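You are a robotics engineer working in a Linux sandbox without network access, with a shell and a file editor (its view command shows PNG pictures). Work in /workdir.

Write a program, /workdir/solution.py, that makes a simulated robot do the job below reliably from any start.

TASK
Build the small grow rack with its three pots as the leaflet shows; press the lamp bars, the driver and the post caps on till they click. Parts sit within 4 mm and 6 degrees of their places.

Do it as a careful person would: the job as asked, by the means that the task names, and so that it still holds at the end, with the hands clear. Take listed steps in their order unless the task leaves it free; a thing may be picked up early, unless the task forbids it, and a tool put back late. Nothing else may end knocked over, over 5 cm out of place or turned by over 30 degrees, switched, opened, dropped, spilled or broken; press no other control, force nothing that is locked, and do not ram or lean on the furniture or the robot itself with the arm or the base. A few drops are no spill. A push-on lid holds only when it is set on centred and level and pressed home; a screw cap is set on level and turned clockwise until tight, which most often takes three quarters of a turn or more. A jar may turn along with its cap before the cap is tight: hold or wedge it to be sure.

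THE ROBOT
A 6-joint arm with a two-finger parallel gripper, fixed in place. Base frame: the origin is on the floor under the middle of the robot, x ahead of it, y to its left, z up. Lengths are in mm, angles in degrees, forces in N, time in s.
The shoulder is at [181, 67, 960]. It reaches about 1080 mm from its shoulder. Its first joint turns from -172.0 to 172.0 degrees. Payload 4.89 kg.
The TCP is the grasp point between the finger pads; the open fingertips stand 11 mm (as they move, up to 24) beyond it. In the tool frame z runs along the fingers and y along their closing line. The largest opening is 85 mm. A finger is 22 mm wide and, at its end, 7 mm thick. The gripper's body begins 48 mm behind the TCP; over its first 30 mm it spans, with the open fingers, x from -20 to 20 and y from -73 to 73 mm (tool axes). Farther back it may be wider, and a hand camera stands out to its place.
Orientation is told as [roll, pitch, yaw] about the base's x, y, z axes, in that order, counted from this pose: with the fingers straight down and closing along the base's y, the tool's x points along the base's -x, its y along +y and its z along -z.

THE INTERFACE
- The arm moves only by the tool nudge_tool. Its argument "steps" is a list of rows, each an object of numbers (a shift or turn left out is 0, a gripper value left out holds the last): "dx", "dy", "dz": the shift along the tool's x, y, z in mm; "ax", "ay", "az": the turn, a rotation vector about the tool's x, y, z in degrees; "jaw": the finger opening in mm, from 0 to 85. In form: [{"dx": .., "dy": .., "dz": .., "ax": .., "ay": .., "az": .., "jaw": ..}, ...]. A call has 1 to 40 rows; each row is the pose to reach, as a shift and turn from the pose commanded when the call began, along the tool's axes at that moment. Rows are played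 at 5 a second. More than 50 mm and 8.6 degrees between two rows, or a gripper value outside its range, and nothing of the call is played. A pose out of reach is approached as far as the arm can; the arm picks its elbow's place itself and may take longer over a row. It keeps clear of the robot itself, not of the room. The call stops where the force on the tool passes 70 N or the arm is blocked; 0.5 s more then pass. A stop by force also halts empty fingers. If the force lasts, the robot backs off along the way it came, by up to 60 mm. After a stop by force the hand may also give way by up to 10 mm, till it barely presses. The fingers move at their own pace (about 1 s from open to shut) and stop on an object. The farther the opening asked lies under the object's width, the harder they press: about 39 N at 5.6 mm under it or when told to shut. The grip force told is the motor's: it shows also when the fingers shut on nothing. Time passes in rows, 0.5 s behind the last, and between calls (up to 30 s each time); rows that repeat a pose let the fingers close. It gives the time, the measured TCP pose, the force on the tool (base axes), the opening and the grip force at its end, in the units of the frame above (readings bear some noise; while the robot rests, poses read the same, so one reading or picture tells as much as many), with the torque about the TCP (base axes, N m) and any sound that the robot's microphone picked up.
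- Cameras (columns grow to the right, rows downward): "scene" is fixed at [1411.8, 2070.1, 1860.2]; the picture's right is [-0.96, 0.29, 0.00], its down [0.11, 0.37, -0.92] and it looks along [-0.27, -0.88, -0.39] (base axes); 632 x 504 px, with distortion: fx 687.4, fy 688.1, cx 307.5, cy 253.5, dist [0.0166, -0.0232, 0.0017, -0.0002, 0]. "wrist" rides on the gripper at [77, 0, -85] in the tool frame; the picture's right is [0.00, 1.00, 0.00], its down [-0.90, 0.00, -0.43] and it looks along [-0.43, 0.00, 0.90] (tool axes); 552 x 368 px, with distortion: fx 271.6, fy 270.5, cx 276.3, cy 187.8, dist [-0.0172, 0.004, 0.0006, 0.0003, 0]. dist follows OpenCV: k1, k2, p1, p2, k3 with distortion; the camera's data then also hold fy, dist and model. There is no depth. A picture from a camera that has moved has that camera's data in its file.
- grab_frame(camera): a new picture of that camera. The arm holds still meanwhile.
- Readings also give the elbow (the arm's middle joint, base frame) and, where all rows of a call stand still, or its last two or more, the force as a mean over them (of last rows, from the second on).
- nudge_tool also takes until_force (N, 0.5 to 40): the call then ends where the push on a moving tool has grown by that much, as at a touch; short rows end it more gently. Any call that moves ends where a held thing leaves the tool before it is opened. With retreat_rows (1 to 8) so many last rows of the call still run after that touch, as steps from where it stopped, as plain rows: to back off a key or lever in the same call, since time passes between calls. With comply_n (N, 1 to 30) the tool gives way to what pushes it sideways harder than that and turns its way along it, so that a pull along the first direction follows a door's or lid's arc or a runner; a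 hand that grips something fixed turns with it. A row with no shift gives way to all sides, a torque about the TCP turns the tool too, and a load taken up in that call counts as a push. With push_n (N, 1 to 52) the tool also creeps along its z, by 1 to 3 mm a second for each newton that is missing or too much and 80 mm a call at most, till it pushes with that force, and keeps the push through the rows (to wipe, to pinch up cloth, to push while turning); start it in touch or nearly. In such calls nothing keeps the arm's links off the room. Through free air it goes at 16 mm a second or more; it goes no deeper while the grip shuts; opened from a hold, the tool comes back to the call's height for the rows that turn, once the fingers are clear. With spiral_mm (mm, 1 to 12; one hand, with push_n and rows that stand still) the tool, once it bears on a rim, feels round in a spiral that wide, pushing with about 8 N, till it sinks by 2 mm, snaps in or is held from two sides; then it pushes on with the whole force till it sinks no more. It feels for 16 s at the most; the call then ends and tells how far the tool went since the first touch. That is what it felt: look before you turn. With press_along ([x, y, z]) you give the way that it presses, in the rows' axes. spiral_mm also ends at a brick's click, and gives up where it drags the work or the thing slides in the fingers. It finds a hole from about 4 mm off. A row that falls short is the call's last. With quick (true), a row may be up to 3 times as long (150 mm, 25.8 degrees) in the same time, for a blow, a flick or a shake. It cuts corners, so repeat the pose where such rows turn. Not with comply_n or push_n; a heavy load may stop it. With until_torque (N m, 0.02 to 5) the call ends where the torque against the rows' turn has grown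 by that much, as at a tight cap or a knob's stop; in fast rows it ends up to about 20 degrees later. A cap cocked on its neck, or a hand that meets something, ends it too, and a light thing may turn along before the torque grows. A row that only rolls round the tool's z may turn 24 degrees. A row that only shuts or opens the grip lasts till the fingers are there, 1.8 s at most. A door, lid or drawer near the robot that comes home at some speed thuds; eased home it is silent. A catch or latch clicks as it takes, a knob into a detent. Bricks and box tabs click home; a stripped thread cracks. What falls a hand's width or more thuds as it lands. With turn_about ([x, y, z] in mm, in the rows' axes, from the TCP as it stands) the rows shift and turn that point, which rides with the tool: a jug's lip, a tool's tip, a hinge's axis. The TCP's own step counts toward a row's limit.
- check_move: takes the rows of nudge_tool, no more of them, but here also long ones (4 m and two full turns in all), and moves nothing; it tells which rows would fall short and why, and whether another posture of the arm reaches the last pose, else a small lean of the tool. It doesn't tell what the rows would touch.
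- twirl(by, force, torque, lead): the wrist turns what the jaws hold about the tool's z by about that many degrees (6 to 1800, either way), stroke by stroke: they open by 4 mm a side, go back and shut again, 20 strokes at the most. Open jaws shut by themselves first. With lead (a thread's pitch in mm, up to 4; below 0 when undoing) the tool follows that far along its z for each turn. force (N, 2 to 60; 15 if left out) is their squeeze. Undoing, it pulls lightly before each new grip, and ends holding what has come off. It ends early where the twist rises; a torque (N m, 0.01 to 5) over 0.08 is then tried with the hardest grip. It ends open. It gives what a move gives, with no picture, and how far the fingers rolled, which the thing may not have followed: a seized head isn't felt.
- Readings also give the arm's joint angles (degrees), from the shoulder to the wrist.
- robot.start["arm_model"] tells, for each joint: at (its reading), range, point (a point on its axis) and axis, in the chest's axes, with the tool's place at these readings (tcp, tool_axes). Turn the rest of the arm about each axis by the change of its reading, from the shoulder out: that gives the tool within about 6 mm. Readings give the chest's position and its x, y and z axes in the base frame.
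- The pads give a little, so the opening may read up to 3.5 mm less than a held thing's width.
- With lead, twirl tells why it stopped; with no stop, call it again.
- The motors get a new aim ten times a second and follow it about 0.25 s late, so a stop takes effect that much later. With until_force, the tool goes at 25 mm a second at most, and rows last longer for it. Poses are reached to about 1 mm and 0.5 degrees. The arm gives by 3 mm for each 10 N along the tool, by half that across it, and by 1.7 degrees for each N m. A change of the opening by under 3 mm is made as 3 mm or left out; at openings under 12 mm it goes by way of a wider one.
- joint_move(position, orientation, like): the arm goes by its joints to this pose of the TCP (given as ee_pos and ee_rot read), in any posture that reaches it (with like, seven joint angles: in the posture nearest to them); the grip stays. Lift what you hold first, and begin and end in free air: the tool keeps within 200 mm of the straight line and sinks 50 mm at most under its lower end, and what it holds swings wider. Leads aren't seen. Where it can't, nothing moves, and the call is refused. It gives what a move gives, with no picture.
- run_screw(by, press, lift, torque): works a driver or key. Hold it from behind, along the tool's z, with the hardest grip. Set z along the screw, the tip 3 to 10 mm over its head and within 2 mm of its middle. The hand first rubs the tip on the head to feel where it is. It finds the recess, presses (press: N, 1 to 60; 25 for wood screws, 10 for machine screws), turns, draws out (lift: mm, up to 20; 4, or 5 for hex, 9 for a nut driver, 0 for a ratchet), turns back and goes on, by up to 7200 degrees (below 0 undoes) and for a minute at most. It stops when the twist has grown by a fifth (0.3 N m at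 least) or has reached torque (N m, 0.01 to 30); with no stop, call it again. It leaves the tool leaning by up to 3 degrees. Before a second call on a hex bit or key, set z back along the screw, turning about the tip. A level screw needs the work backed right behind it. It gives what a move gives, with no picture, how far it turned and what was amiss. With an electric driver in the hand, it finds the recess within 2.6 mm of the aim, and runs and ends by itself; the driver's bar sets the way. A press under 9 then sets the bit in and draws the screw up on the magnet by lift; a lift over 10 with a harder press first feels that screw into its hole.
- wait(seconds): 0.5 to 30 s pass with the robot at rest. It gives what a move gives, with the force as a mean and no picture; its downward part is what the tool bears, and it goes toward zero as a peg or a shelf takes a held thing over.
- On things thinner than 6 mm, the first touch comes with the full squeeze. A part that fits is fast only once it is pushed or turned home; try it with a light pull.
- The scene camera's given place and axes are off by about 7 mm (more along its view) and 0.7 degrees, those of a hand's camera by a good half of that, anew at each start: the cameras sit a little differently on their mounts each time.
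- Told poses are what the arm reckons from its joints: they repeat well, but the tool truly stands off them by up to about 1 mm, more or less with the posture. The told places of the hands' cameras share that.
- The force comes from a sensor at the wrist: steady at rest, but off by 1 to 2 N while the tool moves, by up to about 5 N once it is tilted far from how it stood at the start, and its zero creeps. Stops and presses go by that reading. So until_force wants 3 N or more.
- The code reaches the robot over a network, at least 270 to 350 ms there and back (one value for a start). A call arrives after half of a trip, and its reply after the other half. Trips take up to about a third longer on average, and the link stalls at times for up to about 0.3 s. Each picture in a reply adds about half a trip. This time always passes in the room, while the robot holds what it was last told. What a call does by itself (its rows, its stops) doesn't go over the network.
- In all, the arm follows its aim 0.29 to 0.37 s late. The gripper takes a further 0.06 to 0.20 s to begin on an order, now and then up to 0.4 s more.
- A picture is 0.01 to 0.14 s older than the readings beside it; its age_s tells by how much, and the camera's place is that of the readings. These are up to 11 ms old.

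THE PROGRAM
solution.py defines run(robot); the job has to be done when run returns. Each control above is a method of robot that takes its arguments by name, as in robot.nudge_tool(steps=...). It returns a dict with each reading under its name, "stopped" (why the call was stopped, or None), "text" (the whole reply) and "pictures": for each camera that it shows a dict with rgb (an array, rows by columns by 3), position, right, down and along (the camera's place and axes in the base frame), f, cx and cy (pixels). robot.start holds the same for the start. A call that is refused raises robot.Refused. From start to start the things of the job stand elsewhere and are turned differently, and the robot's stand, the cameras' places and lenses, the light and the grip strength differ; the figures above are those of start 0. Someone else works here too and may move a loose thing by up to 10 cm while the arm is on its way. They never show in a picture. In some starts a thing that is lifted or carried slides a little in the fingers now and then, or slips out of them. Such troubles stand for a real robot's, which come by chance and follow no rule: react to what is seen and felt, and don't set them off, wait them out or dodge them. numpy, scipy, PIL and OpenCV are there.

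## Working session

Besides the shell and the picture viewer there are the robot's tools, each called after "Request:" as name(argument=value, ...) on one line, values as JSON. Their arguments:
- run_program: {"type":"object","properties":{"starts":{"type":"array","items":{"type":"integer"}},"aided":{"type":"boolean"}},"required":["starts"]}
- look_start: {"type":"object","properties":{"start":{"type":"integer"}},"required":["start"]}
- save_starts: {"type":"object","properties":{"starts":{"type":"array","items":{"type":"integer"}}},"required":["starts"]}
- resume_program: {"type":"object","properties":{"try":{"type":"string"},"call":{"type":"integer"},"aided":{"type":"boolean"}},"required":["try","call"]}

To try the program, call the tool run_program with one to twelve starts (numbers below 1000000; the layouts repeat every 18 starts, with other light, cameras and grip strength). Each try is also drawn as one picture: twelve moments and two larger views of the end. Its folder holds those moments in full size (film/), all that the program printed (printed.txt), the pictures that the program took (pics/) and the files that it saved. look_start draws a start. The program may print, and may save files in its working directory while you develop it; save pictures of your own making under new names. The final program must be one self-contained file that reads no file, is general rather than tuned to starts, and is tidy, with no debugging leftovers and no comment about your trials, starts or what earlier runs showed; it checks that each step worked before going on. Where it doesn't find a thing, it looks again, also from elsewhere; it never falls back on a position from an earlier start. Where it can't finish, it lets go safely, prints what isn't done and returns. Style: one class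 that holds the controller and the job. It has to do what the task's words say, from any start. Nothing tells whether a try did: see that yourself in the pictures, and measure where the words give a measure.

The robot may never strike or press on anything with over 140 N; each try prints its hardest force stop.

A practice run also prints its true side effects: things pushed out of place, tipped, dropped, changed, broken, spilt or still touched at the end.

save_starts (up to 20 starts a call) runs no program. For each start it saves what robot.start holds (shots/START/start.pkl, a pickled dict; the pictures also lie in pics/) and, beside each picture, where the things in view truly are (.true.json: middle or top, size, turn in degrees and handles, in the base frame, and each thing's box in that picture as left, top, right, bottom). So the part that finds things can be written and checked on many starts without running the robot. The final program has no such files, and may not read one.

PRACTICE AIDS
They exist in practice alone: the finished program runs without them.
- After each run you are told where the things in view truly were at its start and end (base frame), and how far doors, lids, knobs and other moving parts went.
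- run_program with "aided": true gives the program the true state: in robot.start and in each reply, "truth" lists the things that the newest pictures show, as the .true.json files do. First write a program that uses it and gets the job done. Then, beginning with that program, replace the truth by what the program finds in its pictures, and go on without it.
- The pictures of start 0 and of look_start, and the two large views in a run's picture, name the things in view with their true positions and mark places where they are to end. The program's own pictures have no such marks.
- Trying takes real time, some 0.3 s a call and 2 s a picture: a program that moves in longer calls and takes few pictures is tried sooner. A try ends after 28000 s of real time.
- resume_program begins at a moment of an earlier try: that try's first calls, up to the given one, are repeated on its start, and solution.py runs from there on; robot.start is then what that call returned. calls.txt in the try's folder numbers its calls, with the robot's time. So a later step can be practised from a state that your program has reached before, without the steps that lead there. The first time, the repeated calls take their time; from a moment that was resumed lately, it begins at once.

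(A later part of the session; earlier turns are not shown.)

```bash
cd /workdir; cat src/a_head.py src/b_motion.py
```

```text
"""Builds the small grow rack: tray, pots, posts, collars, lamp frame, lamp bars, driver and caps.

Poses are 4 x 4 matrices in mm. A part's frame has its origin under its middle, x along its length
and z up. The rack's frame lies on the mat under the base shelf, x to the right as the robot sees it
and y away from the robot.
"""
from contextlib import suppress
from functools import lru_cache
from itertools import islice
from types import SimpleNamespace

import cv2
import numpy as np
from scipy.fft import fft2, ifft2
from scipy.ndimage import gaussian_filter, map_coordinates, maximum_filter
from scipy.spatial.transform import Rotation

X, Y, Z = np.eye(3)


def shift(x=0.0, y=0.0, z=0.0):
    pose = np.eye(4)
    pose[:3, 3] = x, y, z
    return pose


def turn(axis, degrees=1.0):
    pose = np.eye(4)
    pose[:3, :3] = cv2.Rodrigues(np.asarray(axis, float) * np.radians(degrees))[0]
    return pose


def inverse(pose):
    return np.linalg.inv(pose)


def apply(pose, points):
    return np.asarray(points, float) @ pose[:3, :3].T + pose[:3, 3]


def carry(pose, balls):
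    """Moves rows of position and radius."""
    return np.c_[apply(pose, balls[:, :3]), balls[:, 3]]


def rotation_vector(pose):
    return Rotation.from_matrix(pose[:3, :3]).as_rotvec(degrees=True)


def cross(a, b):
    return np.array([a[1] * b[2] - a[2] * b[1], a[2] * b[0] - a[0] * b[2], a[0] * b[1] - a[1] * b[0]])


def heading(vector):
    return np.degrees(np.arctan2(vector[1], vector[0]))


def angle(a, b):
    return np.degrees(np.arctan2(np.linalg.norm(cross(a, b)), np.dot(a, b)))


def ramp(value, low, high):
    return np.clip((value - low) / (high - low), 0, 1)


def box(x0, x1, y0, y1, z0, z1):
    return np.array([(x, y, z) for x in (x0, x1) for y in (y0, y1) for z in (z0, z1)], float)


def rounded(half_x, half_y, radius, z):
    """Points round a level rectangle with rounded corners, anticlockwise."""
    a = np.radians(np.arange(7.5, 360, 15))
    c, s = np.cos(a), np.sin(a)
    return np.c_[radius * c + np.sign(c) * (half_x - radius), radius * s + np.sign(s) * (half_y - radius),
                 np.full(len(a), float(z))]


def pillow(half_x, half_y, height, radius):
    """Points on a box that is rounded all over."""
    insets = [(radius * (1 - np.cos(a)), radius * (1 - np.sin(a))) for a in np.radians([0, 45, 90])]
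    return np.vstack([rounded(half_x - side, half_y - side, radius - side, z)
                      for side, up in insets for z in (up, height - up)])


def lathe(*profile):
    """Points on a round body, from (radius, height) pairs."""
    return np.vstack([rounded(r, r, r, z) for r, z in profile])


def edge(start, end, count, sign=0):
    """Samples of a straight edge as rows of point, direction and sign (1: its left side is the brighter)."""
    start, end = np.array(start, float), np.array(end, float)
    along = (np.arange(count)[:, None] + 0.5) / count
    direction = (end - start) / np.linalg.norm(end - start)
    return np.c_[start + along * (end - start), np.tile([*direction, sign], (count, 1))]


def circle(x, y, z, radius, sign=0, count=12):
    a = np.linspace(0, 2 * np.pi, count, endpoint=False)
    c, s, one = np.cos(a), np.sin(a), np.ones(count)
    return np.c_[x + radius * c, y + radius * s, z * one, -s, c, 0 * one, sign * one]


def tip_length(opening):
    """How far the fingertips stand beyond the TCP."""
    return 11 + 0.93 * (np.sqrt(57.15 ** 2 - (opening / 2 - 4.9) ** 2) - 43)


def finger_solids(opening):
    """Convex pieces of both fingers in the tool's frame."""
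    tip, half = tip_length(opening), opening / 2
    pieces = [box(-11, 11, half, half + 7.5, tip - 38, tip),
              box(-7, 7, half + 7, half + 13.5, tip - 38, tip - 6),
              np.vstack([box(-11, 11, half + 7, half + 8, tip - 38, tip - 16),
                         box(-14, 14, half + 2, half + 31, tip - 56, tip - 44)]),
              np.vstack([box(-20, 20, half + 1, half + 15, tip - 50, tip - 40), box(-20, 20, 5, 20, -85, -70)]),
              np.vstack([box(-14, 14, half + 18, half + 31, tip - 56, tip - 44), box(-14, 14, 30, 66, -90, -62)])]
    return pieces + [piece * [1, -1, 1] for piece in pieces]


def block(x0, x1, y0, y1, z0, z1, radius=0.0, pose=np.eye(4)):
    """An obstacle: a box with rounded upright edges, as (pose of its middle, half sizes, radius)."""
    low, high = np.minimum([x0, y0, z0], [x1, y1, z1]), np.maximum([x0, y0, z0], [x1, y1, z1])
    return pose @ shift(*(low + high) / 2), (high - low) / 2, radius


def disc(radius, z0, z1, x=0.0, y=0.0):
    return block(x - radius, x + radius, y - radius, y + radius, z0, z1, radius)


def skin(blocks):
    """Points all over some blocks, as rows of position and radius."""
    points = []
    for pose, half, radius in blocks:
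        grid = np.meshgrid(*(np.linspace(-h, h, int(2 * h / 12) + 2) for h in half))
        grid = np.stack(grid, -1).reshape(-1, 3)
        grid = grid[(abs(grid) > half - 0.01).any(1)]
        corner = np.maximum(abs(grid[:, :2]) - half[:2] + radius, 0)
        beyond = 1 - radius / np.maximum(np.linalg.norm(corner, axis=1, keepdims=True), radius + 1e-6)
        grid[:, :2] -= np.sign(grid[:, :2]) * corner * beyond
        points.append(apply(pose, grid))
    return np.pad(np.vstack(points), ((0, 0), (0, 1)))


@lru_cache(64)
def hand_balls(opening):
    """The fingers, the gripper and its camera as rows of position and radius in the tool's frame."""
    tip, half = tip_length(opening), opening / 2
    side = [(x, half + y, tip - z, 0) for x in (-11, -5.5, 0, 5.5, 11) for y in (0, 7.5) for z in (0, 7, 14, 22)]
    side += [(x, half + 3.7, tip - z, 0) for x in (-11, 11) for z in (2, 4.5, 9.5, 12, 16.5, 19)]
    side += [(x, half + 13.8, tip - z, 0) for x in (-7, 0, 7) for z in (5.5, 12, 19, 26)]
    side += [(x, half + y, tip - z, 8) for x in (-6, 6) for y, z in ((7, 33), (14, 42), (23, 51), (8, 50))]
    side += [(0, 22, -70, 20), (0, 46, -72, 20), (0, half / 2 + 32, tip - 68, 16), (80, 12, -98, 22)]
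    side += [(-45, 12, -87, 8), (-45, 12, -103, 8), (-50, 13, -128, 11), (-50, 13, -148, 11)]
    middle = [(0, 0, -70, 20), (0, 0, -112, 42), (0, 0, -150, 46), (0, 0, -195, 46), (50, 0, -118, 22),
              (-42, 0, -90, 11), (-48, 0, -132, 13)]
    return np.vstack([side, np.array(side) * [1, -1, 1, 1], middle])


def oblong(half_x, half_y, z, sign=0, share=1.0, pitch=4):
    """Samples of the middle share of the edges of a level rectangle, anticlockwise."""
    corners = np.array([(half_x, -half_y, z), (half_x, half_y, z), (-half_x, half_y, z), (-half_x, -half_y, z)])
    halves = (np.roll(corners, -1, 0) - corners) / 2
    return np.vstack([edge(a + half * (1 - share), a + half * (1 + share), int(2 * np.linalg.norm(half) / pitch), sign)
                      for a, half in zip(corners, halves)])


def stack(blocks):
    return [np.array(column) for column in zip(*blocks)]


def grips(width, low, tilts=(0, -8, 8, -16, 16, -24, 24), place=np.eye(4), cost=0.0):
    """Ways to take a part from its top and across y, at some tilts about y, with the pads down to the height low."""
    return [SimpleNamespace(width=width, cost=cost + abs(tilt) / 15, play=None,
                            pose=place @ shift(z=low + 11 * abs(np.sin(np.radians(tilt)))) @ turn(Y, tilt) @ DOWN
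                            @ shift(z=-tip_length(width))) for tilt in tilts]


def slanting_grips(width, height, bites, slants=(35, 45, 55), place=np.eye(4), cost=0.0):
    """Ways to take a part so that it can be tipped about y, the fingertips a bite beyond a point on its axis."""
    return [SimpleNamespace(width=width, cost=cost + 3 + (bites[0] - bite) / 2, play=(0.8, 0.2, 1, 0.3, 1.5, 0.3),
                            pose=place @ shift(z=height) @ turn(Y, sign * slant) @ DOWN
                            @ shift(z=bite - tip_length(width)))
            for bite in bites for slant in slants for sign in ((1, -1) if slant % 180 else (1,))]


def attitudes(tilts, span=1, step=1):
    """For each angle that a part may be tipped over by, its orientations as it faces any way."""
    return [[turn(Z, yaw) @ turn(X, tilt) for yaw in range(0, span, step)] for tilt in tilts]


def face(middle, along, across, marked=False, contrast=0.15, dots=False):
    """A patch that is or isn't marked with ribs (or with coloured dots); along x across points out of the part."""
    a, b = np.meshgrid(np.linspace(-1, 1, 101), np.linspace(-1, 1, 15))
    normal = cross(along, across)
    return SimpleNamespace(points=middle + a[..., None] * along + b[..., None] * across, dots=dots,
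                           normal=normal / np.linalg.norm(normal), sign=1 if marked else -1, contrast=contrast)


def long_faces(half_x, half_y, height):
    """The ribbed top and the plain long sides of a box."""
    x, y, z, middle = half_x * X, (half_y - 3.5) * Y, (height / 2 - 3.5) * Z, height / 2 * Z
    return [face(2 * middle, x, y, True), face(middle - half_y * Y, x, z), face(middle + half_y * Y, x, -z)]


def make_shape(colour, solids, blocks, height, edges=(), turns=2, **more):
    """What the program knows of a kind of part.

    solids, edges, faces: what the camera sees of it; veil: what hides some of that; blocks: what the hand must avoid.
    turns: in so many turns about z it looks the same; rolls: turns about x that look nearly the same.
    area, attitudes: how much of its colour a small part shows (mm2) and how it may lie; plan: the edges of a long
    part as seen from above; sure: the share of its edges that must be seen.
    grips: for building it in; spare_grips: for moving or righting it; rests: tilts to leave it at, the best first.
    bridges: whether it stands steady across the mat's edge; slides, swings, play: how it may slip in the fingers.
    """
    points = skin(blocks)
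    length = max(points[:, 0].max() - 15, 0)
    usual = dict(lids=(), faces=(), veil=None, plan_colour=None, area=None, sure=0.5, rolls=(), attitudes=[np.eye(4)],
                 grips=[], spare_grips=[], rests=(0,), bridges=False,
                 slides=(3, 6, 9), swings=(-12, 12), play=(0.3, 0.3, 0.5, 0.3, 0.5, 0.3),
                 core=np.linspace((-length, 0, height / 2), (length, 0, height / 2), 9))
    shape = SimpleNamespace(
        colour=colour, solids=solids, blocks=blocks, skin=points, hull=points[:, :3], height=height,
        size=np.ptp(points, axis=0).max(), middle=np.array([0, 0, height / 2]), edges=list(edges),
        turns=[turn(Z, 360 * k / turns) for k in range(turns)], **{**usual, **more})
    for grip in shape.grips + shape.spare_grips:
        x, _, z = apply(inverse(grip.pose), shape.hull).T
        grip.slant = angle(grip.pose[:3, 2], -Z)
        grip.hover = tip_length(grip.width) - z[abs(x) < 18].min() + 10
    return shape


def tray_shape():
    walls = [block(-112.5, 112.5, s * 40, s * 42.5, 0, 20) for s in (-1, 1)]
    walls += [block(s * 110, s * 112.5, -42.5, 42.5, 0, 20) for s in (-1, 1)]
    return make_shape("lime", [np.vstack([rounded(110.6, 40.3, 5, 0), rounded(112.5, 42.5, 5, 20)])],
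                      walls + [block(-111, 111, -41, 41, 0, 4)], 20, plan=oblong(113, 43, 14), plan_colour="lime",
                      sure=0.45, grips=grips(2.5, 6, place=shift(y=-41)) + grips(2.5, 6, place=shift(y=41)),
                      swings=(-6, 6), play=(0.5, 0.5, 2, 3, 2, 0.5))


def pot_shape(colour):
    plants = block(-21, 21, -21, 21, 48, 68)
    steps = [block(-half, half, -half, half, 10.5 * k, 10.5 * (k + 1), 4)
             for k, half in enumerate((22, 23.3, 24.6, 26))]
    return make_shape(colour, [np.vstack([rounded(21, 21, 4, 0), rounded(26, 26, 4, 42)])],
                      steps + [block(-25, 25, -25, 25, 42, 66, 4)], 42, turns=4, veil=stack([plants]),
                      lids=[(Z, oblong(24.4, 24.4, 42, -1, 0.85, 2))], area=(150, 9000), sure=0.2,
                      attitudes=attitudes([0], 90, 10) + attitudes([83.2], 360, 15), grips=grips(52, 22),
                      spare_grips=slanting_grips(52, 32, (14, 10), (35, 45, 55, 83, 110)), slides=(4, 8, 12, 16))


def post_shape():
    return make_shape("chrome", [lathe((6, 0), (6, 174)), lathe((9, 133), (9, 136))],
                      [disc(6, 0, 174), disc(9, 133, 137)], 174, turns=24,
                      lids=[(Z, circle(0, 0, 174, 5.8, count=30)), (Z, circle(0, 0, 136, 9, count=40))],
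                      core=np.linspace(40 * Z, 160 * Z, 9), plan=oblong(87, 4.5, 11), plan_colour="chrome",
                      attitudes=[turn(Y, 88.7)], rolls=(180,),
                      faces=[face(z * Z + 6 * out, 4 * cross(Z, out), 7 * Z, z > 87)
                             for z in (134.5, 39.5) for out in (X, Y, -X, -Y)],
                      grips=grips(12, 141) + slanting_grips(12, 90, (-1, -2.5), (40, 45, 50)),
                      spare_grips=[grip for z in (90, 65, 115, 38, 155, 12)
                                   for grip in slanting_grips(12, z, (5, 2.5), (90, 70, 110), cost=abs(z - 90) / 40)],
                      rests=(88.7,),
                      slides=range(3, 31, 3), swings=(), play=(0.1, 0.1, 1, 0.05, 0.05, 0.05))


def collar_shape():
    return make_shape("black", [lathe((13.5, 0), (13.5, 3.5)), lathe((11.5, 3.5), (9.2, 20.7))],
                      [disc(13.5, 0, 3.5), disc(10.8, 3.5, 21)], 21, turns=24, area=(250, 1500), sure=0.45,
                      lids=[(Z, circle(0, 0, 20.7, 6.5, -1))],
                      attitudes=attitudes([0, 180]) + attitudes([30, 101.7], 360, 30), grips=grips(22, 5.5),
                      spare_grips=(slanting_grips(21, 13, (1, -1)) + slanting_grips(27, 2, (6, 4), (125, 135, 145))
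                                   + slanting_grips(27, 2, (8,), (100, 180))),
                      rests=(0, 101.7))


def frame_shape():
    solids, edges = [], []
    blocks = [block(-96, 96, -18.5, 18.5, 16, 19)]
    for s in (-1, 1):
        solids.append(box(30.8, 33.3, -18.3, 18.3, 19, 25) * [s, 1, 1])
        edges.append(edge((s * 114, -18, 19), (s * 114, 18, 19), 6))
        blocks += [block(s * 96, s * 114, -60, 60, 16, 25), block(s * 15, s * 33, -18.5, 18.5, 19, 25),
                   block(-135, 135, s * 60.3, s * 63.7, 2, 18), block(s * 133.3, s * 136.7, -62, 62, 2, 18)]
        for k in (-1, 1):
            solids += [wall * [s, k, 1] for wall in (
                box(15.2, 33.3, 15.8, 18.3, 19, 25), box(110.7, 113.2, 22.7, 49.3, 19, 25),
                box(97.2, 113.2, 46.8, 49.3, 19, 25), box(97.2, 113.2, 22.7, 25.2, 19, 25))]
            edges += [edge((s * 36, k * 18.5, 19), (s * 92, k * 18.5, 19), 12),
                      edge((s * 96, k * 22, 19), (s * 96, k * 56, 19), 6),
                      edge((s * 98, k * 60, 19), (s * 112, k * 60, 19), 3),
                      circle(s * 135, k * 62, 19, 13.8), circle(s * 135, k * 62, 19, 10.1)]
            blocks.append(disc(15, 0, 19, s * 135, k * 62))
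    rails = [edge((-115, y, 19), (115, y, 19), 12) for y in (-62, 62)]
    return make_shape("black", solids, blocks, 25, edges, plan=np.vstack(edges + rails), sure=0.4,
< truncated lines 297-444 >
...lf.add_part("base", np.eye(4), built_in=True)
        self.done = {"base": self.base}
        self.uncharted = UNCHARTED
        self.background = [block(*BENCH[:2], 130, 440, 0, 250)]
        self.held = None
        self.strictness = 1.0
        self.reference = []
        self.phantoms = []
        self.snags = []
        self.gain = np.ones(3)
        self.mount_error = np.eye(4)
        self.finger_margin = 25
        picture = robot.start["pictures"]["wrist"]
        self.mount = inverse(self.tool) @ self.camera_pose(picture)
        self.links = self.measure_arm(robot.start["arm_model"], robot.start["chest position"])

    # ---------------------------------------------------------------- the arm

    @property
    def tool(self):
        """The measured pose of the TCP."""
        pose = shift(*self.reading["ee_pos"])
        pose[:3, :3] = Rotation.from_euler("xyz", self.reading["ee_rot"], degrees=True).as_matrix()
        return self.world @ pose @ DOWN

    @property
    def aim(self):
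        """The commanded pose of the TCP, from which rows count."""
        return self.world @ self.commanded

    @property
    def force(self):
        return self.world[:3, :3] @ self.reading["wrist_force"]

    @staticmethod
    def measure_arm(model, chest):
        """The arm's axis and link lengths."""
        point, axis = np.array(model["point"]), np.array(model["axis"])
        flat = point - np.outer(point @ axis[1], axis[1])
        wrist = point[6] + axis[6] * ((point[5] - point[6]) @ axis[6])
        side = (wrist - point[0]) @ axis[1]
        return SimpleNamespace(
            foot=point[0] + chest, upper=np.linalg.norm(flat[3] - flat[1]), fore=np.linalg.norm(flat[4] - flat[3]),
            side=side, link=abs((wrist - point[4]) @ axis[5]), hand=np.linalg.norm(wrist - model["tcp"]))

    def posture(self, pose, reserve=10):
        """The arm's links for a pose of the TCP, as rows of position and radius; None if it is out of reach."""
        arm, pose = self.links, inverse(self.world) @ pose
        wrist = pose[:3, 3] - arm.hand * pose[:3, 2] - arm.foot
        spread = np.hypot(*wrist[:2])
        if spread < 270 or pose[2, 2] > -0.35:
            return None
        pan = np.arctan2(wrist[1], wrist[0]) - np.arcsin(arm.side / spread)
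        if not PAN_RANGE[0] < np.degrees(pan) < PAN_RANGE[1]:
            return None
        out, across = np.array([np.cos(pan), np.sin(pan), 0]), np.array([-np.sin(pan), np.cos(pan), 0])
        link = cross(pose[:3, 2], across)
        link /= np.linalg.norm(link)
        corner = wrist - arm.link * link
        end = corner - arm.side * across
        span = np.linalg.norm(end)
        roll = np.degrees(np.arctan2(-link @ pose[:3, 1], -link @ pose[:3, 0]))
        if not 200 < span < arm.upper + arm.fore - reserve or abs(roll) > 169:
            return None
        lift = (np.arctan2(end[2], end @ out)
                + np.arccos((span ** 2 + arm.upper ** 2 - arm.fore ** 2) / (2 * span * arm.upper)))
        elbow = arm.upper * (np.cos(lift) * out + np.sin(lift) * Z)
        joints = [wrist, (wrist + corner) / 2, corner, (corner + end) / 2, *np.linspace(end, elbow, 7)]
        return np.c_[apply(self.world, np.array(joints) + arm.foot), np.full(len(joints), 58.0)]

    def lean_and_twist(self, pose):
        """An orientation as a lean from straight down and a twist, counted the way that the wrist can go."""
        axis = cross(-Z, pose[:3, 2])
        lean = axis / (np.linalg.norm(axis) + 1e-9) * angle(-Z, pose[:3, 2])
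        twist = heading((turn(-lean) @ pose @ DOWN)[:3, 0])
        wrist = pose[:3, 3] - self.links.hand * pose[:3, 2] - apply(self.world, self.links.foot)
        middle = heading(wrist) - np.degrees(np.arcsin(min(1.0, self.links.side / np.hypot(*wrist[:2]))))
        return np.array([*lean, middle + (twist - middle + 180) % 360 - 180])

    def between(self, start, end, step, degrees=7.5):
        """Poses along a straight move, without its start."""
        a, b = self.lean_and_twist(start), self.lean_and_twist(end)
        turning = np.linalg.norm(b[:3] - a[:3]) + abs(b[3] - a[3])
        count = int(max(np.linalg.norm(end[:3, 3] - start[:3, 3]) / step, turning / degrees)) + 1
        poses = []
        for k in np.arange(1, count + 1) / count:
            mixed = a + k * (b - a)
            poses.append(shift(*(start + k * (end - start))[:3, 3]) @ turn(mixed[:3]) @ turn(Z, mixed[3]) @ DOWN)
        return poses

    def call(self, control, **arguments):
        try:
            return control(**arguments)
        except self.robot.Refused as refusal:
            raise self.Failed(f"a call was refused ({refusal})") from refusal

    def play(self, poses, **options):
        """Sends poses as rows. Tells whether all of them were played."""
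        while poses:
            origin = self.aim
            steps = [inverse(origin) @ pose for pose in poses[:40]]
            rows = [dict(zip(("dx", "dy", "dz", "ax", "ay", "az", "jaw"),
                             map(float, (*step[:3, 3], *rotation_vector(step), self.jaw)))) for step in steps]
            self.note(self.call(self.robot.nudge_tool, steps=rows, **options))
            self.commanded = inverse(self.world) @ poses[len(rows) - 1]
            if self.reading["stopped"]:
                on_line = "row's line" in self.reading["stopped"]
                self.commanded = inverse(self.world) @ (self.nearest_on([origin, *poses[:40]], self.tool)
                                                        if on_line else self.tool)
                self.doubt = 3.0
                return False
            poses = poses[40:]
        return True

    @staticmethod
    def nearest_on(path, pose):
        """The pose on a path that lies nearest to a pose."""
        poses = np.concatenate([np.linspace(a, b, 21) for a, b in zip(path, path[1:])])
        best = poses[np.argmin(np.linalg.norm((poses - pose)[:, :3] * [50, 50, 50, 1], axis=(1, 2)))].copy()
        best[:3, :3] = Rotation.from_matrix(best[:3, :3]).as_matrix()
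        return best

    def note(self, reading):
        self.reading = reading
        self.clicked |= any(line.startswith("heard") and ("snap" in line or "click" in line)
                            for line in reading["text"].splitlines())

    def move(self, *stops, step=45.0):
        """Goes through free air by straight lines, pausing at each corner."""
        poses, start = [], self.aim
        for stop in stops:
            poses += self.between(start, stop, step) + [stop]
            start = stop
        if not self.play(poses):
            raise self.Failed(self.reading["stopped"].split(";")[0])
        if np.linalg.norm(self.tool[:3, 3] - self.aim[:3, 3]) > 8:
            self.commanded, self.doubt = inverse(self.world) @ self.tool, 10.0
            raise self.Failed("the arm fell short of a pose")
        self.track_aim()

    def track_aim(self):
        """The commanded pose isn't told, so its estimate is drawn toward where the free tool comes to rest."""
        share, error = self.doubt / (self.doubt + 1), inverse(self.aim) @ self.tool
        self.commanded = self.commanded @ shift(*error[:3, 3] * share) @ turn(rotation_vector(error), share)
        self.doubt = share + 0.05

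    def feel(self, way, limit, step=2.0):
        """Shifts the tool slowly until it is pushed back with limit N. Tells whether it met something."""
        start = self.aim
        if self.play(self.between(start, shift(*way) @ start, step), until_force=limit):
            return False
        if "as much as was asked" not in self.reading["stopped"]:
            raise self.Failed(self.reading["stopped"].split(";")[0])
        return True

    def set_jaw(self, opening):
        opening = float(np.clip(opening, 0, 85))
        if opening != self.jaw:
            self.jaw = opening
            self.play([self.aim] * 2)

    # ---------------------------------------------------------------- keeping clear

    def obstacles(self, without=(), extra=None):
        """The blocks of the station, of the parts and (unless extra is given) of uncharted space, stacked."""
        blocks = STATION + self.background + (self.uncharted if extra is None else extra)
        for part in self.parts:
            if part is not self.held and not any(part is other for other in without):
                blocks += [(part.pose @ pose, half, radius) for pose, half, radius in part.shape.blocks]
        return stack(blocks)

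    @staticmethod
    def gaps(balls, obstacles):
        """How far each ball (a row of position and radius) is from the obstacles, up to 30 mm."""
        poses, halves, radii = obstacles
        middle = balls[:, :3].mean(0)
        size = (np.linalg.norm(balls[:, :3] - middle, axis=1) + balls[:, 3]).max()
        gaps = abs(np.einsum("mi,mij->mj", middle - poses[:, :3, 3], poses[:, :3, :3])) - halves
        near = np.linalg.norm(np.maximum(gaps, 0), axis=1) < size + 30
        if not near.any():
            return np.full(len(balls), 30.0)
        poses, halves, radii = poses[near], halves[near], radii[near, None]
        q = abs((balls[:, :3] - poses[:, None, :3, 3]) @ poses[:, :3, :3]) - halves[:, None]
        x, y, z = q[..., 0] + radii, q[..., 1] + radii, q[..., 2]
        flat = np.hypot(np.maximum(x, 0), np.maximum(y, 0)) + np.minimum(np.maximum(x, y), 0) - radii
        gaps = np.hypot(np.maximum(flat, 0), np.maximum(z, 0)) + np.minimum(np.maximum(flat, z), 0)
        return np.minimum(30.0, gaps.min(0) - balls[:, 3])

    def clearance(self, balls, obstacles):
        return self.gaps(balls, obstacles).min()

    @staticmethod
    def hidden(points, eye, obstacles):
        """For each point, whether an obstacle stands between it and the eye."""
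        poses, halves, radii = obstacles
        halves = (halves - np.c_[radii, radii, 0 * radii] * 0.12)[:, None]
        starts = (points - poses[:, None, :3, 3]) @ poses[:, :3, :3]
        ways = (eye - points) @ poses[:, :3, :3] + 1e-9
        a, b = (-halves - starts) / ways, (halves - starts) / ways
        skip = 3 / np.linalg.norm(eye - points, axis=1)
        return (np.maximum(np.minimum(a, b).max(2), skip) < np.minimum(np.maximum(a, b).min(2), 1)).any(0)

    def room(self, pose, balls, obstacles):
        """The clearance of the arm and of balls that ride with the tool; far below 0 if out of reach."""
        arm = self.posture(pose, 6)
        if arm is None:
            return -999.0
        return min(self.clearance(carry(pose, balls), obstacles), self.clearance(arm, obstacles))

    def rise(self, pose, balls, obstacles):
        """Poses that lift the tool step by step, giving way to obstacles and to the limit of the arm's reach."""
        def ease(pose):
            return min(self.room(pose, balls, obstacles), 22) - 30 * (self.posture(pose, 12) is None)

        path = [pose]
        while path[-1][2, 3] < CEILING:
            best = shift(z=12) @ path[-1]
            if ease(best) < 22:
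                sides = [shift(*apply(turn(Z, way), size * X)) @ best for size in (5, 12) for way in range(0, 360, 45)]
                best = max([best, *sides], key=lambda pose: ease(pose) - 0.1 * np.linalg.norm((pose - best)[:3, 3]))
            path.append(best)
        return path

    @staticmethod
    def corners(path):
        """The poses at which a path bends or ends."""
        path = [b for a, b in zip([0, *path], path) if not np.allclose(a, b, atol=0.01)]
        return [b for a, b, c in zip(path, path[1:], path[2:]) if not np.allclose(b - a, c - b, atol=0.01)] + path[-1:]

    def routes(self, start, goal, balls, obstacles):
        """Lists of stops from one pose to another, the shortest first. They cross well above all loose parts."""
        tallest = max([0] + [part.shape.hull[:, 2].max() for part in self.loose()
                             if part.name != "post" and part is not self.held])
        lowest = tallest + 10 + max(np.max(balls[:, 3] - balls[:, :3] @ end[2, :3]) for end in (start, goal))
        lower_end = min(start[2, 3], goal[2, 3])
        if lower_end > lowest or np.linalg.norm((goal - start)[:2, 3]) < 30:
            yield [goal]
        rises, routes = [self.rise(end, balls, obstacles) for end in (start, goal)], []
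        for height in np.arange(max(lowest, lower_end), CEILING, 24):
            up, down = (self.corners([pose for pose in path if pose[2, 3] < height + 12] or path[:1]) for path in rises)
            detours = [[]]
            for y in (-130, -220):
                first, last = (shift(y=min(0.0, y - pose[1, 3])) @ pose for pose in (up[-1], down[-1]))
                detours += [[first], [last], [first, last]]
                detours += [[first, shift(x) @ last, shift(x) @ down[-1]] for x in (-70, 70)]
                detours += [[shift(x) @ up[-1], shift(x) @ first, last] for x in (-70, 70)]
            routes += [[start, *up, *detour, *down[::-1], goal] for detour in detours]
        routes.sort(key=lambda route: np.sum(np.linalg.norm(np.diff(route, axis=0)[:, :3, 3], axis=1) + 10))
        yield from map(self.corners, routes)

    def find_route(self, goal):
        """Stops that lead to a pose over or round whatever is in the way, with what the hand holds, or None."""
        start, obstacles = self.aim, self.obstacles()
        balls = hand_balls(self.reading["width"])
        if self.held:
            balls = np.vstack([balls, carry(self.held.grip, self.held.shape.skin)])
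        ends = [(end[:3, 3], self.clearance(carry(end, balls), obstacles) if end is start and self.posture(end) is None
                 else self.room(end, balls, obstacles)) for end in (start, goal)]
        if ends[1][1] <= 0:
            return None
        known = {}

        def lack(a, b):
            """By how much a stretch comes too near to things; near the route's ends it may be as near as they are."""
            key, worst = a.tobytes() + b.tobytes(), 0.0
            for pose in () if key in known else self.between(a, b, 15, 6):
                wanted = min(20.0, *(room - 1 + (0.12 - min(room, 0) / 60) * np.linalg.norm(pose[:3, 3] - at)
                                     for at, room in ends))
                worst = max(worst, (wanted - self.room(pose, balls, obstacles)) / max(wanted, 2))
                if worst > 0.75:
                    break
            return known.setdefault(key, worst)

        best, least = None, 0.75
        for route in self.routes(start, goal, balls, obstacles):
            stretches = list(zip((start, *route), route))
            if all(lack(*stretch) < least for stretch in stretches):
                best, least = route, max(lack(*stretch) for stretch in stretches) - 0.1
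                if least < 0:
                    break
        return best

    def travel(self, goal):
        route = self.find_route(goal)
        if route is None:
            raise self.Failed("no free way for the arm")
        self.move(*route, step=30 if self.held else 45)
```

```bash
cd /workdir; sed -n 295,446p src/a_head.py
```

```text
    rails = [edge((-115, y, 19), (115, y, 19), 12) for y in (-62, 62)]
    return make_shape("black", solids, blocks, 25, edges, plan=np.vstack(edges + rails), sure=0.4,
                      grips=grips(37, 3), spare_grips=grips(66.6, 19.3, range(-32, 33, 8), turn(Z, 90)), bridges=True,
                      swings=(-14, -6, 6, 14), play=(0.5, 0.3, 1, 0.5, 2, 0.3))


def bar_shape():
    sides = [shift(z=8) @ turn(X, roll) for roll in (90, -90)]
    lids = [(Z, oblong(109.8, 9.8, 15.2, 1))]
    for side in sides:
        rim = oblong(109.8, 7.8, 10, 1)
        lids.append((side[:3, 2], np.c_[apply(side, rim[:, :3]), rim[:, 3:6] @ side[:3, :3].T, rim[:, 6]]))
    lamps = [face(0 * Z, 85 * X, -6.5 * Y, True, 0.2, True), face(16 * Z, 85 * X, 6.5 * Y, False, 0.2, True)]
    return make_shape("pale", [pillow(110, 10, 16, 1.1)], [block(-110, 110, -10, 10, 0, 16)], 16,
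                      lids=lids, plan=oblong(110, 10.5, 16), plan_colour="white",
                      attitudes=[np.eye(4), turn(X, 90)], faces=long_faces(85, 10, 16) + lamps, rolls=(90, 180, 270),
                      grips=grips(20, 3) + grips(20, 7.5, cost=1) + grips(20, 11.3, (0,), cost=4),
                      spare_grips=grips(16, 2.5, place=sides[0]) + grips(16, 2.5, place=sides[1]), rests=(0, 40, -40),
                      swings=(-6, 6), play=(0.3, 0.3, 1, 0.5, 1, 0.3))


def driver_shape():
    return make_shape("yellow", [pillow(30, 15, 28, 2.6)], [block(-30, 30, -15, 15, 0, 28)], 28, area=(700, 6000),
                      attitudes=attitudes([0], 180, 10) + [[turn(Z, yaw) @ turn(Y, 90) for yaw in range(0, 90, 10)]],
                      faces=long_faces(24, 15, 28) + [face(0 * Z, 24 * X, -11.5 * Y)], rolls=(90, 180, 270),
                      grips=grips(60, 8, place=turn(Z, 90)) + grips(30, 9) + grips(30, 17.5, cost=2),
                      spare_grips=(slanting_grips(60, 14, (4, 1), (35, 45, 55, 90, 125, 135, 145, 180), turn(Z, 90))
                                   + slanting_grips(30, 14, (3,), (35, 45, 55, 90))
                                   + slanting_grips(28, 0, (5,), (0, 180), shift(z=14) @ turn(X, 90))),
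                      rests=(0, 90, -90), slides=(4, 8, 12, 16))


def cap_shape():
    return make_shape("green", [lathe((9.8, 0), (9.8, 15.8), (8.3, 17.3))], [disc(10, 0, 17)], 17, turns=24,
                      area=(120, 1100), attitudes=attitudes([0]) + attitudes([30], 360, 30) + attitudes([90], 180, 20),
                      faces=[face(0 * Z, 2 * X, -8 * Y, True, 0.35), face(17.3 * Z, 2 * X, 8 * Y, False, 0.35)],
                      rolls=(180,), grips=grips(19.6, 3),
                      spare_grips=(slanting_grips(19.6, 8.6, (1, -0.5, -2), (35, 45, 55, 125, 135, 145))
                                   + slanting_grips(19.6, 12, (-1,), (45, 55))
                                   + slanting_grips(19.6, 8.6, (5.5,), (180,))
                                   + [grip for z in (8.6, 4.6, 12.6) for grip in slanting_grips(19.6, z, (5.5,), (90,))]
                                   + slanting_grips(17.3, 0, (6, 3), (0,), shift(z=8.6) @ turn(X, 90))
                                   + slanting_grips(17.3, 0, (6, 3), (0,), shift(z=8.6) @ turn(X, -90))),
                      rests=(0, 90))


def base_shape():
    corners = np.array([(122.4, -59, 24), (122.4, 59, 24), (-122.4, 59, 24), (-122.4, -59, 24)])
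    edges = [edge(0.9 * a + 0.1 * b, 0.1 * a + 0.9 * b, 20, 1) for a, b in zip(corners, np.roll(corners, -1, 0))]
    blocks = [block(-137, 137, -64, 64, 0, 24)]
    for x, y in SOCKETS:
        edges += [circle(x, y, 32.3, 11.8), circle(x, y, 30.2, 6.4, -1)]
        blocks.append(disc(12.5, 0, 32.5, x, y))
    return make_shape("white", [], blocks, 24, edges)


DOWN = turn(Y, 180)
SOCKETS = ((135, 62), (135, -62), (-135, 62), (-135, -62))
HOLDER = ((-215, -130), (-215, -65), (-215, 0), (-215, 65))
MAT = (-437, 445, -223, 107)
BENCH = (-760, 720, -262, 440)
PLAN = (-760, 720, -310, 330)
BENCH_LEVEL = -8
CEILING = 400
PAN_RANGE = (-106, 30)
# Where to try a part that doesn't go in (x, y), and how much higher than expected it may then sit.
PROBES = ((0, 0, 0), (0, 0, 1.5), (0, 2.2, 0), (0, -2.2, 0), (2.2, 0, 0), (-2.2, 0, 0), (0, 0, 2.5))
ATTEMPTS = 7
USUAL_MAT_HEIGHT = 748
MAT_COLOUR = np.array([95, 122, 160])

# Soft limits (none, full, full, none) of hue, saturation and value, once the mat has MAT_COLOUR.
COLOURS = {
    "lime": ((88, 93, 108, 116), (0.55, 0.75, 2, 3), (30, 50, 999, 1000)),
    "green": ((108, 116, 148, 165), (0.25, 0.38, 0.8, 0.9), (25, 45, 999, 1000)),
    "yellow": ((36, 41, 62, 68), (0.4, 0.58, 2, 3), (60, 90, 999, 1000)),
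    "orange": ((-15, -3, 34, 40), (0.15, 0.35, 2, 3), (45, 70, 999, 1000)),
    "purple": ((255, 268, 296, 310), (0.3, 0.42, 2, 3), (25, 40, 999, 1000)),
    "blue": ((216, 220, 240, 250), (0.55, 0.68, 2, 3), (25, 40, 999, 1000)),
    "black": (None, (-2, -1, 0.55, 0.75), (-2, -1, 55, 135)),
    "white": (None, (-2, -1, 0.12, 0.25), (135, 215, 999, 1000)),
    "pale": (None, (-2, -1, 0.2, 0.32), (70, 110, 999, 1000)),
    "mat": ((195, 205, 222, 232), (0.15, 0.25, 0.55, 0.65), (45, 70, 999, 1000)),
}

SHAPES = {"base": base_shape(), "tray": tray_shape(), "kale pot": pot_shape("orange"),
          "shiso pot": pot_shape("purple"), "radish pot": pot_shape("blue"), "post": post_shape(),
          "collar": collar_shape(), "frame": frame_shape(), "bar": bar_shape(), "driver": driver_shape(),
          "cap": cap_shape()}
PARTS = {"frame": 1, "tray": 1, "kale pot": 1, "shiso pot": 1, "radish pot": 1, "bar": 2, "driver": 1, "collar": 4,
         "cap": 4, "post": 4}

HOLDER_LOOK = ((-215, -35, 70), 340, 160, 30)
# Where to look (x, y, heading of the look) for parts that the first survey has missed.
FURTHER_LOOKS = (((330, -80, 170), (130, 110, 160), (-130, 110, 160), (-330, -80, 10)),
                 ((-170, 90, 20), (0, -200, 0), (170, 90, 20), (520, -60, 20), (-520, -60, 160)))

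# The area that a post may fall into, and the looks at it that later pictures are compared with.
WATCHED = (-400, 300, -262, 240)
WATCHING_LOOKS = [((x, y, 0), 330, azimuth, slant) for x, y, azimuth, slant in (
    (-170, -110, 90, 15), (-150, 0, 140, 20), (-60, 110, 160, 20), (40, -90, 90, 15), (0, 120, 20, 20),
    (-170, 90, 60, 25))]

# What stands fast round the rack: bench, mat, post holder, the two rests of the lamp bars, wall shelf.
STATION = ([block(*BENCH, -50, BENCH_LEVEL), block(*MAT, -20, 0), block(-230, -200, -152, 87, 0, 25)]
           + [block(x - 4, x + 4, -200, -114.5, 0, 7) for x in (-70, 70)]
           + [block(-900, 900, 30, 500, 610, 700)])
FINISHED_RACK = [block(-150, 150, -77, 77, 0, 200)]
# Where parts may stand as long as they haven't been seen.
UNCHARTED = [block(*BENCH[:2], BENCH[2], -80, 0, 75), block(170, 720, -80, 130, 0, 75),
             block(-760, -170, -80, 130, 0, 75), block(-230, -200, -145, 80, 0, 185)]


def step(name, carrier, place, entry, clicks=False):
    """A step of the leaflet: a kind of part, the step whose part carries it, and its place on that part.

    entry is the height over its place at which the part may meet a rim.
    """
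    return SimpleNamespace(name=name, carrier=carrier, place=place, entry=entry, clicks=clicks)


LEAFLET = {
    "tray": step("tray", "base", shift(z=24), 6),
    "kale pot": step("kale pot", "tray", shift(-74, 0, 4), 20),
    "shiso pot": step("shiso pot", "tray", shift(0, 0, 4), 20),
    "radish pot": step("radish pot", "tray", shift(74, 0, 4), 20),
    **{f"post {k + 1}": step("post", "base", shift(x, y, 6), 27) for k, (x, y) in enumerate(SOCKETS)},
    **{f"collar {k + 1}": step("collar", f"post {k + 1}", shift(z=137), 38) for k in range(4)},
    "frame": step("frame", "base", shift(z=145.5), 35),
    **{f"bar {k + 1}": step("bar", "frame", shift(0, y, 19), 6, True) for k, y in enumerate((36, -36))},
    "driver": step("driver", "frame", shift(z=19), 6, True),
    **{f"cap {k + 1}": step("cap", "frame", shift(x, y, 24.5), 10.5, True) for k, (x, y) in enumerate(SOCKETS)},
}


class RackBuilder:
    """The controller and the job."""

    Failed = type("Failed", (Exception,), {})

    def __init__(self, robot):
        self.robot = robot
        self.reading = robot.start
        self.world = np.eye(4)
        self.commanded = self.tool
        self.jaw = 85.0
        self.clicked = False
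        self.doubt = 1.0
        self.parts = []
        self.base = self.add_part("base", np.eye(4), built_in=True)
        self.done = {"base": self.base}
        self.uncharted = UNCHARTED
```

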